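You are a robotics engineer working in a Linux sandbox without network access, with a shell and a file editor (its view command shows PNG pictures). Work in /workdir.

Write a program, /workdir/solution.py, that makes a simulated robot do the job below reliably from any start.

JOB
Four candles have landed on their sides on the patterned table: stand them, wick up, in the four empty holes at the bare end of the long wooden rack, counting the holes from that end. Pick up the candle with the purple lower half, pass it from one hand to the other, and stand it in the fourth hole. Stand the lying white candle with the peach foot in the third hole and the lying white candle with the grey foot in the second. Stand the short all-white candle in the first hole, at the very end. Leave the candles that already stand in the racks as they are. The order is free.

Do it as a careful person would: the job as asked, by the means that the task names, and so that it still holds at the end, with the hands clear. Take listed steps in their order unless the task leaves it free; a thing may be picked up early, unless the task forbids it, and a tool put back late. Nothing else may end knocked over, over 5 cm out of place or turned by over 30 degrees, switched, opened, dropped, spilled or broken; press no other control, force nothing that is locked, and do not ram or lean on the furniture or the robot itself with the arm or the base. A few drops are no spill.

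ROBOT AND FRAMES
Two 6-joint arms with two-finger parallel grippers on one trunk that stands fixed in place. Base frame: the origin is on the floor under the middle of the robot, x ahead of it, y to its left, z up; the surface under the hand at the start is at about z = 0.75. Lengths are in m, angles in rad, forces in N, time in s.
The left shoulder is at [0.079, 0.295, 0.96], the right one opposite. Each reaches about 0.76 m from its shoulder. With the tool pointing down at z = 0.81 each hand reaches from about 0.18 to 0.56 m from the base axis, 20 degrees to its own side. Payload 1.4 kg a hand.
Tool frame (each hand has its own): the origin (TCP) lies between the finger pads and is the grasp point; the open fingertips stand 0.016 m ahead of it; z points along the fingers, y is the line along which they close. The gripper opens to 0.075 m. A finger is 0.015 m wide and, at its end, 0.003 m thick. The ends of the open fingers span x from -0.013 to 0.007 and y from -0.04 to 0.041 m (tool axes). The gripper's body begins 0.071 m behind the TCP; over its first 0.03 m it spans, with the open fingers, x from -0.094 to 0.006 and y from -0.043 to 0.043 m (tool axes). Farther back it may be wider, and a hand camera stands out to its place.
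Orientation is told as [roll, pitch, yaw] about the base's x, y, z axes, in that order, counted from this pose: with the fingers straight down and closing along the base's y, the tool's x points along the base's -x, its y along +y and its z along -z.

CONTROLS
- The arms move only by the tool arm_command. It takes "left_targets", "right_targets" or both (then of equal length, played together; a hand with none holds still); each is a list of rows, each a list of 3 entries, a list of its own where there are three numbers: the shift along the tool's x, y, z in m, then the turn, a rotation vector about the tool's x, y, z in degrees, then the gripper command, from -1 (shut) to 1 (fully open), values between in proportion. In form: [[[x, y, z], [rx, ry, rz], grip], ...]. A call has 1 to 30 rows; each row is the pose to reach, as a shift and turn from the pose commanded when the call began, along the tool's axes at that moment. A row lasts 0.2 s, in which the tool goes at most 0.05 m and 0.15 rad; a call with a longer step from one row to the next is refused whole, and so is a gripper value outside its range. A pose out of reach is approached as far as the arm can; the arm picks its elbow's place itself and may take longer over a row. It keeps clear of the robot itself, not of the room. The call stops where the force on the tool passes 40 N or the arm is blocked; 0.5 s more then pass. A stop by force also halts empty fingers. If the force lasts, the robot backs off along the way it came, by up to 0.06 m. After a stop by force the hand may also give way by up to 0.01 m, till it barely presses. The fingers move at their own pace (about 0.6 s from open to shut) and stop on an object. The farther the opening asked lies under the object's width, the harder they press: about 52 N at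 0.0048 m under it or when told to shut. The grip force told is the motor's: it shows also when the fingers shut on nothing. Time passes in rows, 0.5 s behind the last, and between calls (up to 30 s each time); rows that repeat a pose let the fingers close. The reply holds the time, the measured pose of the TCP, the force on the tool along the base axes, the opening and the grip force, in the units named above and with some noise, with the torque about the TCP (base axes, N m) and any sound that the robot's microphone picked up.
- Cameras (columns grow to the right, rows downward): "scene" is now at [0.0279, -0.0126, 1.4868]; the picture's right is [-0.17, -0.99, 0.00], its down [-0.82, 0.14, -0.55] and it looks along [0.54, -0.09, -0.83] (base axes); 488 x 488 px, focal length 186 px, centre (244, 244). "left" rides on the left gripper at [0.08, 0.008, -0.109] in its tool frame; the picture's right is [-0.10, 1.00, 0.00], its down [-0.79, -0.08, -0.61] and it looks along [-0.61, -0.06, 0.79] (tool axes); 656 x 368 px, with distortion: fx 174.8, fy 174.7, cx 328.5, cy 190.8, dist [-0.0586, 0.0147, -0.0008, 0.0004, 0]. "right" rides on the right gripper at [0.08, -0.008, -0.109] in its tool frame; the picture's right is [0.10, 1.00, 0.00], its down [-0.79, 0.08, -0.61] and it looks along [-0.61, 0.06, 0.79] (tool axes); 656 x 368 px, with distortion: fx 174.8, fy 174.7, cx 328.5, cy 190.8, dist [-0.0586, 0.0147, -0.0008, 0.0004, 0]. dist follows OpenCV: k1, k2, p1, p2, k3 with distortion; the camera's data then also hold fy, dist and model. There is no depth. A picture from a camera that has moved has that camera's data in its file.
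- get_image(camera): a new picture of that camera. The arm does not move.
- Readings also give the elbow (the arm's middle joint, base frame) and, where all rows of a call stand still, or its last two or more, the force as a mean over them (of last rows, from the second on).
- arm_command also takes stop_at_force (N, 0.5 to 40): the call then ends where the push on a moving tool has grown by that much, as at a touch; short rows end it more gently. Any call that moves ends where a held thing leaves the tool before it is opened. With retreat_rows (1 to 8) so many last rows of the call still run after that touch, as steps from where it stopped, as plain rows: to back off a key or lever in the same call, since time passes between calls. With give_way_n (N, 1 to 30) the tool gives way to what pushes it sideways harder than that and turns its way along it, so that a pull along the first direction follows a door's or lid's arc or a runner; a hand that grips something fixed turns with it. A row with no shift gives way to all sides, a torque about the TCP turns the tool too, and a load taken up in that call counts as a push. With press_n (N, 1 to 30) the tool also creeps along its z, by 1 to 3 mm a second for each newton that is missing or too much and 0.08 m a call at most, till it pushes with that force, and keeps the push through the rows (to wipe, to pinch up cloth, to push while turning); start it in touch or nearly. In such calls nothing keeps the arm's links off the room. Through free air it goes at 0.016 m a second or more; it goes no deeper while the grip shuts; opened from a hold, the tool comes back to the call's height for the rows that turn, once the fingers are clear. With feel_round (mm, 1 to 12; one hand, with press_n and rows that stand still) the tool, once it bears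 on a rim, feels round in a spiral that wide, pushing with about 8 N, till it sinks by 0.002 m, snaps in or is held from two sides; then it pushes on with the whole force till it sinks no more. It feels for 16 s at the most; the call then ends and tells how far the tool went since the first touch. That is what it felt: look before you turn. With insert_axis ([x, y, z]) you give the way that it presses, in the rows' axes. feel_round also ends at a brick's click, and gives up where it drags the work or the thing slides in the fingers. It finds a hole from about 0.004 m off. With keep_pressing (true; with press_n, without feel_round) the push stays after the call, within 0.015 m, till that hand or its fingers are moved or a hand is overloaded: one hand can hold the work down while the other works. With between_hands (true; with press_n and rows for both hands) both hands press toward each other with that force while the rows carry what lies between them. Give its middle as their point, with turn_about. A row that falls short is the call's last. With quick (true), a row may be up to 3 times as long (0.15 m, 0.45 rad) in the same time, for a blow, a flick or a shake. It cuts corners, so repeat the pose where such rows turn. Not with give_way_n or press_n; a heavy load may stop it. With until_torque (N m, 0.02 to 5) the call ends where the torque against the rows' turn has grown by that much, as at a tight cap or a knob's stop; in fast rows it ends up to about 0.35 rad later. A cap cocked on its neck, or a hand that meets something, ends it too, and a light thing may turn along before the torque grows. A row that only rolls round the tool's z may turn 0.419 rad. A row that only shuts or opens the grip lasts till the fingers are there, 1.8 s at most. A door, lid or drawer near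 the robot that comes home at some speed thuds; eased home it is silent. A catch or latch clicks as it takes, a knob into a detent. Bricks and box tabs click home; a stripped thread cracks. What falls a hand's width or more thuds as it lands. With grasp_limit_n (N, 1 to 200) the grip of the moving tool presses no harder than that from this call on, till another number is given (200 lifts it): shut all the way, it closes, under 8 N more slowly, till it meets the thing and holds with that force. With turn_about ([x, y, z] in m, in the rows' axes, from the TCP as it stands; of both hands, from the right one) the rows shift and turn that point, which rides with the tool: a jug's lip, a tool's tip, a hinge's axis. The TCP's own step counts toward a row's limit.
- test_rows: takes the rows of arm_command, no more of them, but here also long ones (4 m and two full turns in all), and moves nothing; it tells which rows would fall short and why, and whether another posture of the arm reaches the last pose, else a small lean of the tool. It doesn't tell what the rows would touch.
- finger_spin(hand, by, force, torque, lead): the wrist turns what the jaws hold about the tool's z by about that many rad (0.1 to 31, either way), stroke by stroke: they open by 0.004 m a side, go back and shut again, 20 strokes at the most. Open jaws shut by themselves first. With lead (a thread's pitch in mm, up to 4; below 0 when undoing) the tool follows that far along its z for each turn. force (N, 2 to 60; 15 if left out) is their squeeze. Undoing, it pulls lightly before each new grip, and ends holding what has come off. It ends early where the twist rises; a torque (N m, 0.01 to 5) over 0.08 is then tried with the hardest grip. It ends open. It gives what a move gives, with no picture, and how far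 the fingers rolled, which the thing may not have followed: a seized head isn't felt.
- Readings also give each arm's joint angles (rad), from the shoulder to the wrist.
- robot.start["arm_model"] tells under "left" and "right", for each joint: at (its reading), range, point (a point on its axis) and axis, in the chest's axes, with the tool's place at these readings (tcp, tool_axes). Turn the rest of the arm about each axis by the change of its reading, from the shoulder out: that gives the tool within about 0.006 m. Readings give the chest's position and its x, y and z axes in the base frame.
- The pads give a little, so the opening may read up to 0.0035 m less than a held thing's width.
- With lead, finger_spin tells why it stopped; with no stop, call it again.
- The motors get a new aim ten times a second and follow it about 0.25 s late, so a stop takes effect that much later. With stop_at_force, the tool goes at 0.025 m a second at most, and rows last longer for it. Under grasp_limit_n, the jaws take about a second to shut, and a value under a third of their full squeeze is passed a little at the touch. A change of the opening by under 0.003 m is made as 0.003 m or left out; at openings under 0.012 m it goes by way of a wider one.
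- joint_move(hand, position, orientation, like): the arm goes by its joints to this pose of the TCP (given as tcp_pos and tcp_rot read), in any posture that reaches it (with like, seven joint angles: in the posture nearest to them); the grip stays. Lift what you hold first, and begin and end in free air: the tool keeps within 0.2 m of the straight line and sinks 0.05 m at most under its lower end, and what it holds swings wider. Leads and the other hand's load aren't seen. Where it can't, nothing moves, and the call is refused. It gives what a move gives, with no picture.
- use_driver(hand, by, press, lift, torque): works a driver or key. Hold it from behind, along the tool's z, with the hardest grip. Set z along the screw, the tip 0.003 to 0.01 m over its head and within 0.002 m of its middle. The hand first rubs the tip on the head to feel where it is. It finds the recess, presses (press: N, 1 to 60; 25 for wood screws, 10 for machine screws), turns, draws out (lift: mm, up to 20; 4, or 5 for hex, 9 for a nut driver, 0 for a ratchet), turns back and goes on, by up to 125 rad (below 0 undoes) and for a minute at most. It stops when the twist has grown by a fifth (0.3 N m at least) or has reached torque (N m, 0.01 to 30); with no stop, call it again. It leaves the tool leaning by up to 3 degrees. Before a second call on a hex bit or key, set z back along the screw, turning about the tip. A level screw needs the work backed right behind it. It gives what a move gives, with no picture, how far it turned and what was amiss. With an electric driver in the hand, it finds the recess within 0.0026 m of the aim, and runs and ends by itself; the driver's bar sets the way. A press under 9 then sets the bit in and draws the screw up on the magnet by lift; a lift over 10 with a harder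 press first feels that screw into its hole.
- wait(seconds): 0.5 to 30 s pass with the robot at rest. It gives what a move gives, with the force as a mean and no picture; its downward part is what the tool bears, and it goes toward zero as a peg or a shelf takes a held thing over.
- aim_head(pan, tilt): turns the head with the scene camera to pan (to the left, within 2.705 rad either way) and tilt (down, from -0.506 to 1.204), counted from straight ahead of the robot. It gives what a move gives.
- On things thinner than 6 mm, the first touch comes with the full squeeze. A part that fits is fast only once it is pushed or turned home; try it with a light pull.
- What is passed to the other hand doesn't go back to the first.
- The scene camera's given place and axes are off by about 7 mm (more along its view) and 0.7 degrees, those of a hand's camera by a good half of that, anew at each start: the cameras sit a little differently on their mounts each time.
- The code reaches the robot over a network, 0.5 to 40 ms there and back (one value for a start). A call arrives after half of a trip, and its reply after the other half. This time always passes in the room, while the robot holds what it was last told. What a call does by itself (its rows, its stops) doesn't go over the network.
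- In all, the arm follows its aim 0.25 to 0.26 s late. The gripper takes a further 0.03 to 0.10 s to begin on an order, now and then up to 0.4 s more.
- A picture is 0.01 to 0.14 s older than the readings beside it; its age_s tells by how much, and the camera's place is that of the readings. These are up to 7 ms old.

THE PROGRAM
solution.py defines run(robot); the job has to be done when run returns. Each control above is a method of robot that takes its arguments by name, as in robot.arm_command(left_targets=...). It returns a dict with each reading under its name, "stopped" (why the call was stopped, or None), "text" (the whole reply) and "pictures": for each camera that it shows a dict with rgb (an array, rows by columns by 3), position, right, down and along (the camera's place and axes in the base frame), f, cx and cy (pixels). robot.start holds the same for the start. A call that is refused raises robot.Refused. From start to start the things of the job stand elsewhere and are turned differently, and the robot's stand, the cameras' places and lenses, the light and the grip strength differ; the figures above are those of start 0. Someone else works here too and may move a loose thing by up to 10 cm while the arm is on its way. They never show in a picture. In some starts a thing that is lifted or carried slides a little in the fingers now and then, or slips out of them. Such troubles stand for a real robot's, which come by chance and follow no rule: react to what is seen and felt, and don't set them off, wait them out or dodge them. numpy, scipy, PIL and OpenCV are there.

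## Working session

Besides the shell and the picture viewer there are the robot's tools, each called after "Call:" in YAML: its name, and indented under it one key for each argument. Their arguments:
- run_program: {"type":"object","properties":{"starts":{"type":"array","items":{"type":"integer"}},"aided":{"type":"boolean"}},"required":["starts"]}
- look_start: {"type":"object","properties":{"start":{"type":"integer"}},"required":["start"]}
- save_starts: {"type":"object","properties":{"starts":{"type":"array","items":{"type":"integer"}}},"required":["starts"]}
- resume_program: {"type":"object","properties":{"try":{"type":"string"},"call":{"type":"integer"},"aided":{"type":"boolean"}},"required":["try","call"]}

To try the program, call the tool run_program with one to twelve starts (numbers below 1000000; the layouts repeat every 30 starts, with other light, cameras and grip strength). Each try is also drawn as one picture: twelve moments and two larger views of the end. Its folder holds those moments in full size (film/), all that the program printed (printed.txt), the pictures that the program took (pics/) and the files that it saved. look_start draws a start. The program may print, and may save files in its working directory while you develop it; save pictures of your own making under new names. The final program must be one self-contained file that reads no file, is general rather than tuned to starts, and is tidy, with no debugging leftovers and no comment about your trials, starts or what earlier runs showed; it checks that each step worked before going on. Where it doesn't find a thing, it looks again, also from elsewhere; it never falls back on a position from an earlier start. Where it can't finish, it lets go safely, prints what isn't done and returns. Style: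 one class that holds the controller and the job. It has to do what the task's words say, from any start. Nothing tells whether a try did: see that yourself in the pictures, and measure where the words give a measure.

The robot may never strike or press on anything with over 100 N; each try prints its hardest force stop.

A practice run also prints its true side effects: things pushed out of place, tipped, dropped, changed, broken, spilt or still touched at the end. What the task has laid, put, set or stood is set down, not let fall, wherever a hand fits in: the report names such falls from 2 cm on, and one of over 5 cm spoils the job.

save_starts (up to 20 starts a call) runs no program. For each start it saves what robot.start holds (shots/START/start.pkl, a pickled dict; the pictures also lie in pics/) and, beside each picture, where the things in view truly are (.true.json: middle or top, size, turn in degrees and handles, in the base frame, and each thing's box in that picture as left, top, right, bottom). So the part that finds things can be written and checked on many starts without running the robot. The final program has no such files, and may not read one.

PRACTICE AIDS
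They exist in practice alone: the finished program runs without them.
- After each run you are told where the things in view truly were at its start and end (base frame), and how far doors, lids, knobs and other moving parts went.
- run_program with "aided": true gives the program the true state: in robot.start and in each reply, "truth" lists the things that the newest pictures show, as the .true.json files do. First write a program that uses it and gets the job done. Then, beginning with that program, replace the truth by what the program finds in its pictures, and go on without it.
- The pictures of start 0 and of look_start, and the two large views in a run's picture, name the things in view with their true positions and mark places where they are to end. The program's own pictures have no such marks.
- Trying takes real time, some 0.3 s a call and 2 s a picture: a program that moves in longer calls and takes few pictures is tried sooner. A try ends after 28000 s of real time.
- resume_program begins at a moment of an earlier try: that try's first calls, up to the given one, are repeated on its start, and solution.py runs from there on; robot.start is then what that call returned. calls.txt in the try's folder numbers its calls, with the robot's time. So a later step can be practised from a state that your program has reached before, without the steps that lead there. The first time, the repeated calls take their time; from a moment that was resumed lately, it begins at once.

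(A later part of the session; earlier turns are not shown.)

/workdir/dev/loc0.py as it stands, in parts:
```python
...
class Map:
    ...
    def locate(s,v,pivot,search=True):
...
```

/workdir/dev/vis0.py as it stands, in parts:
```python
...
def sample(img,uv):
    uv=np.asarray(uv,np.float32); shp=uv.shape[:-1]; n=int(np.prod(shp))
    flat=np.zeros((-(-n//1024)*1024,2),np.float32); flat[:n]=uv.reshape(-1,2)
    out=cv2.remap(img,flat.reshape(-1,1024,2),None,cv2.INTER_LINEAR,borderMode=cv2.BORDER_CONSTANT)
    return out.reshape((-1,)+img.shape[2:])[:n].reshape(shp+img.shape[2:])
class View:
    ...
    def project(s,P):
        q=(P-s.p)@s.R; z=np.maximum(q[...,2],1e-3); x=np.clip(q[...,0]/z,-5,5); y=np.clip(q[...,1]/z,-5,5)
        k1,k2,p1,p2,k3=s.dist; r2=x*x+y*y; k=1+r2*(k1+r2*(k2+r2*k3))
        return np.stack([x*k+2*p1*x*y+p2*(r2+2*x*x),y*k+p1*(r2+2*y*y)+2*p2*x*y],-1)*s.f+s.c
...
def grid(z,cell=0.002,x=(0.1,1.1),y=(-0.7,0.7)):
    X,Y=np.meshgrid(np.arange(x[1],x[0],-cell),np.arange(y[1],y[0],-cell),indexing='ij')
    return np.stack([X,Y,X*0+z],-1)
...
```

View /workdir/v/a.png

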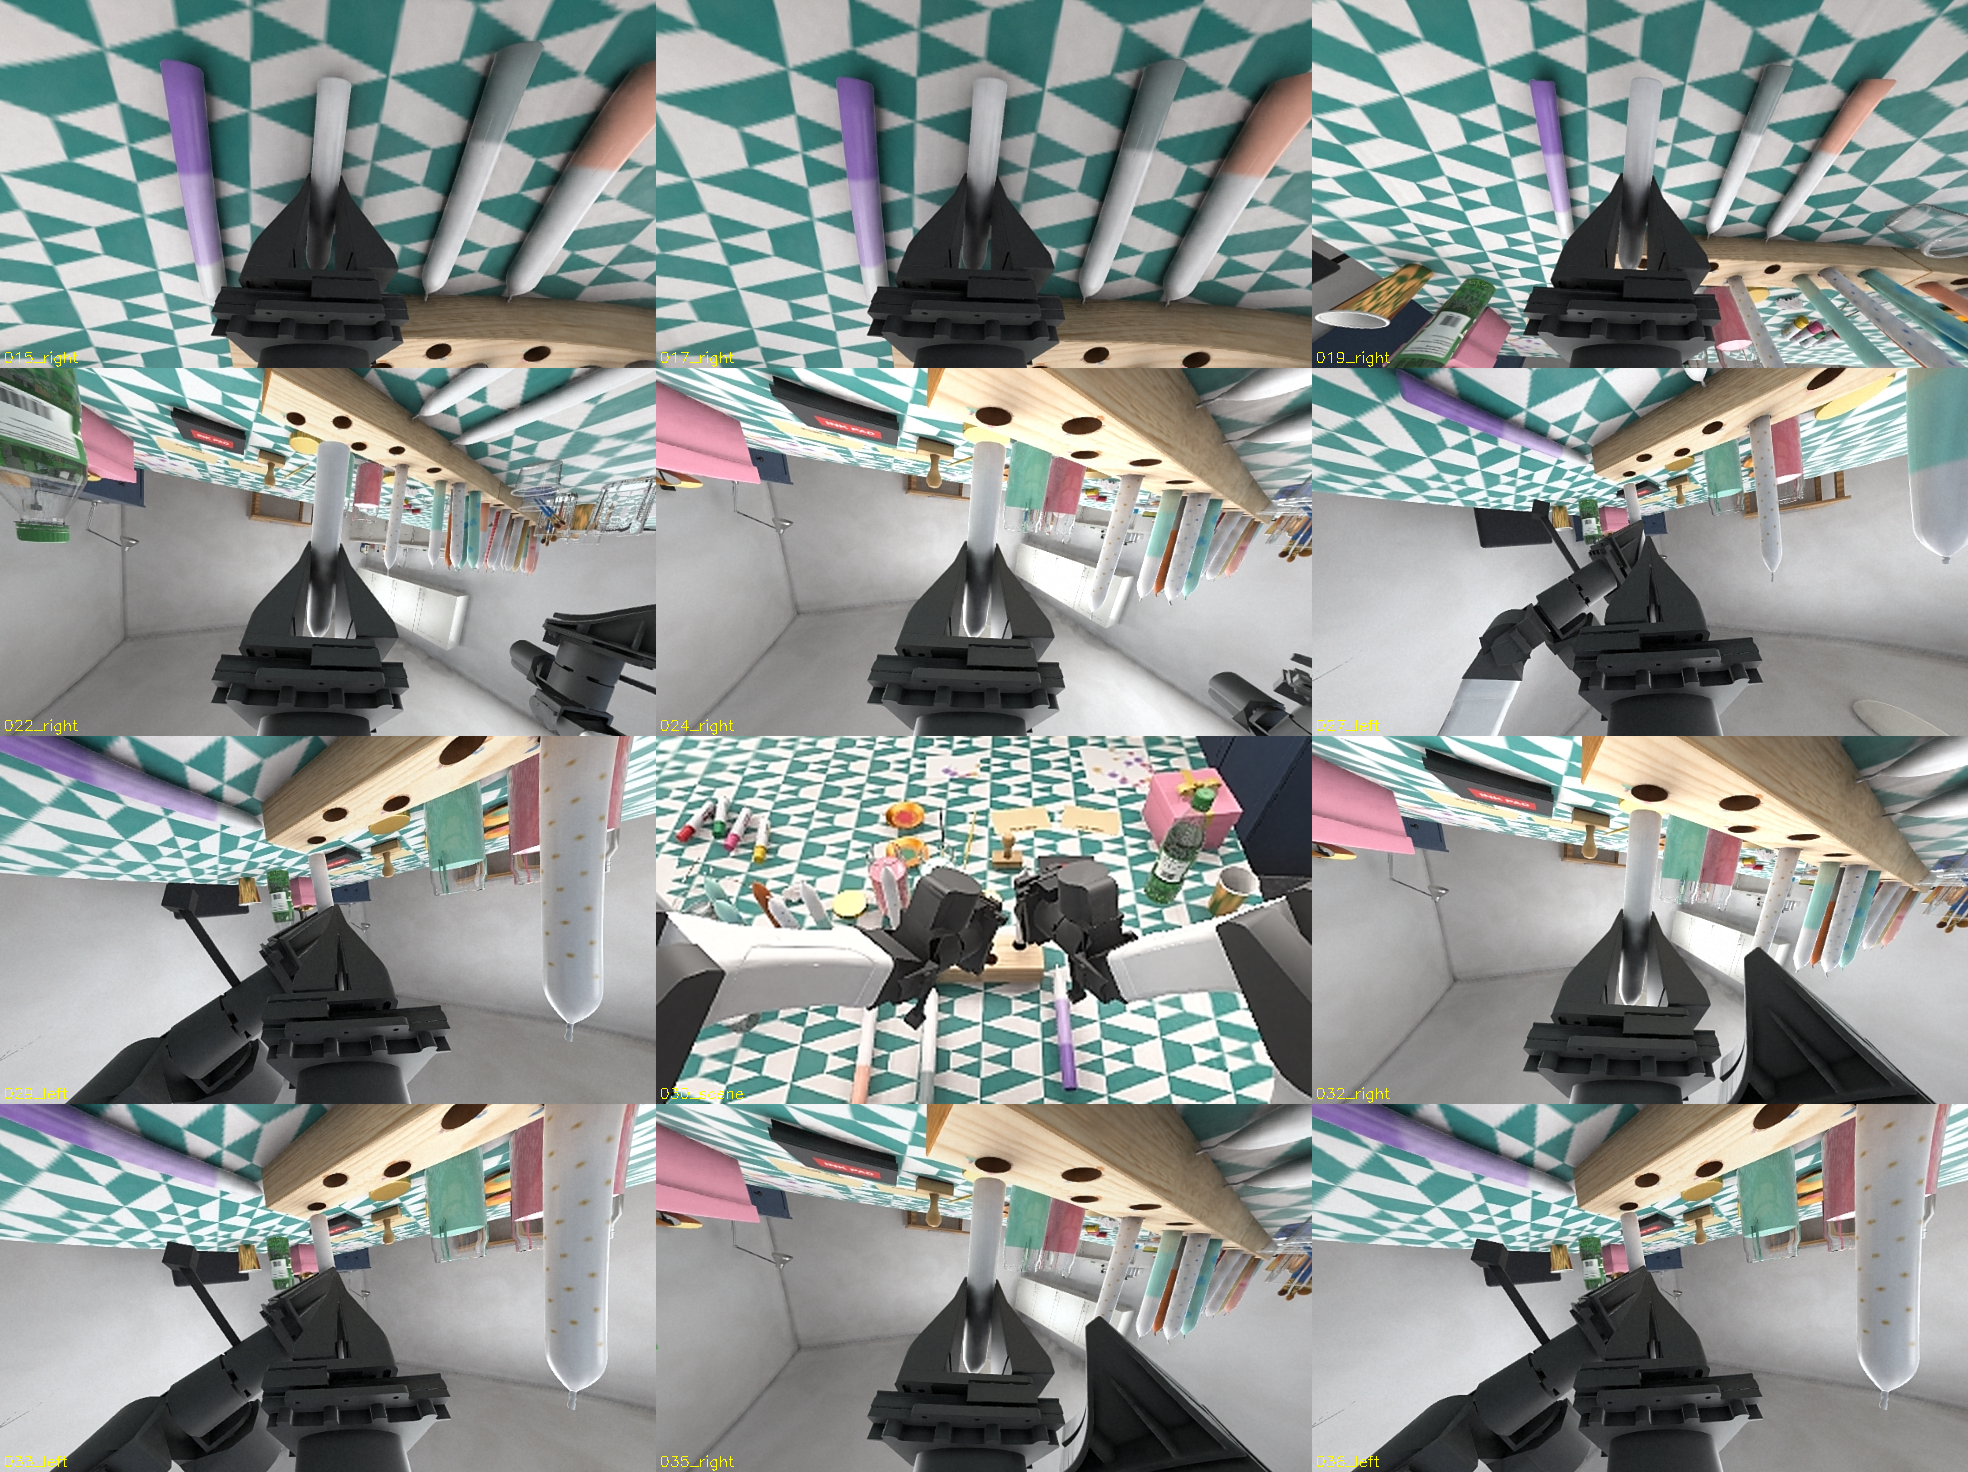

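```bash
cd /workdir; cat > dev/zoom.py <<'E'
from loc0 import *
log=pickle.load(open('runs/007_start7/log.pkl','rb'))
M=Map(View(log[0]['pic']))
ims=[]
for i in (1,2):
    l=log[i]; v=View(l['pic']); v.p,v.R=M.locate(v,np.array(l['r']['right_tcp_pos']))[:2]
    G=grid(0.761,0.0004,x=(0.22,0.52),y=(-0.2,0.2))
    im=sample(v.rgb,v.project(G))[...,::-1].astype(np.uint8).copy()
    for k in range(0,750,25): cv2.line(im,(0,k),(20 if k%125 else 1000,k),(0,0,255),1)
    ims.append(im[:750,:1000])
top=np.hstack(ims)
ims=[]
for r,i in (('007_start7',14),('007_start7',20),('007_start7',30),('007_start4',8),('007_start4',14)):
    l=pickle.load(open(f'runs/{r}/log.pkl','rb'))[i]
    ims.append(cv2.resize(l['pic']['rgb'][20:190,290:370,::-1],None,fx=5,fy=5,interpolation=cv2.INTER_NEAREST))
cv2.imwrite('v/a.png',np.vstack([top,np.hstack(ims)]))
E
python3 dev/zoom.py
```

```text
(no output)
```

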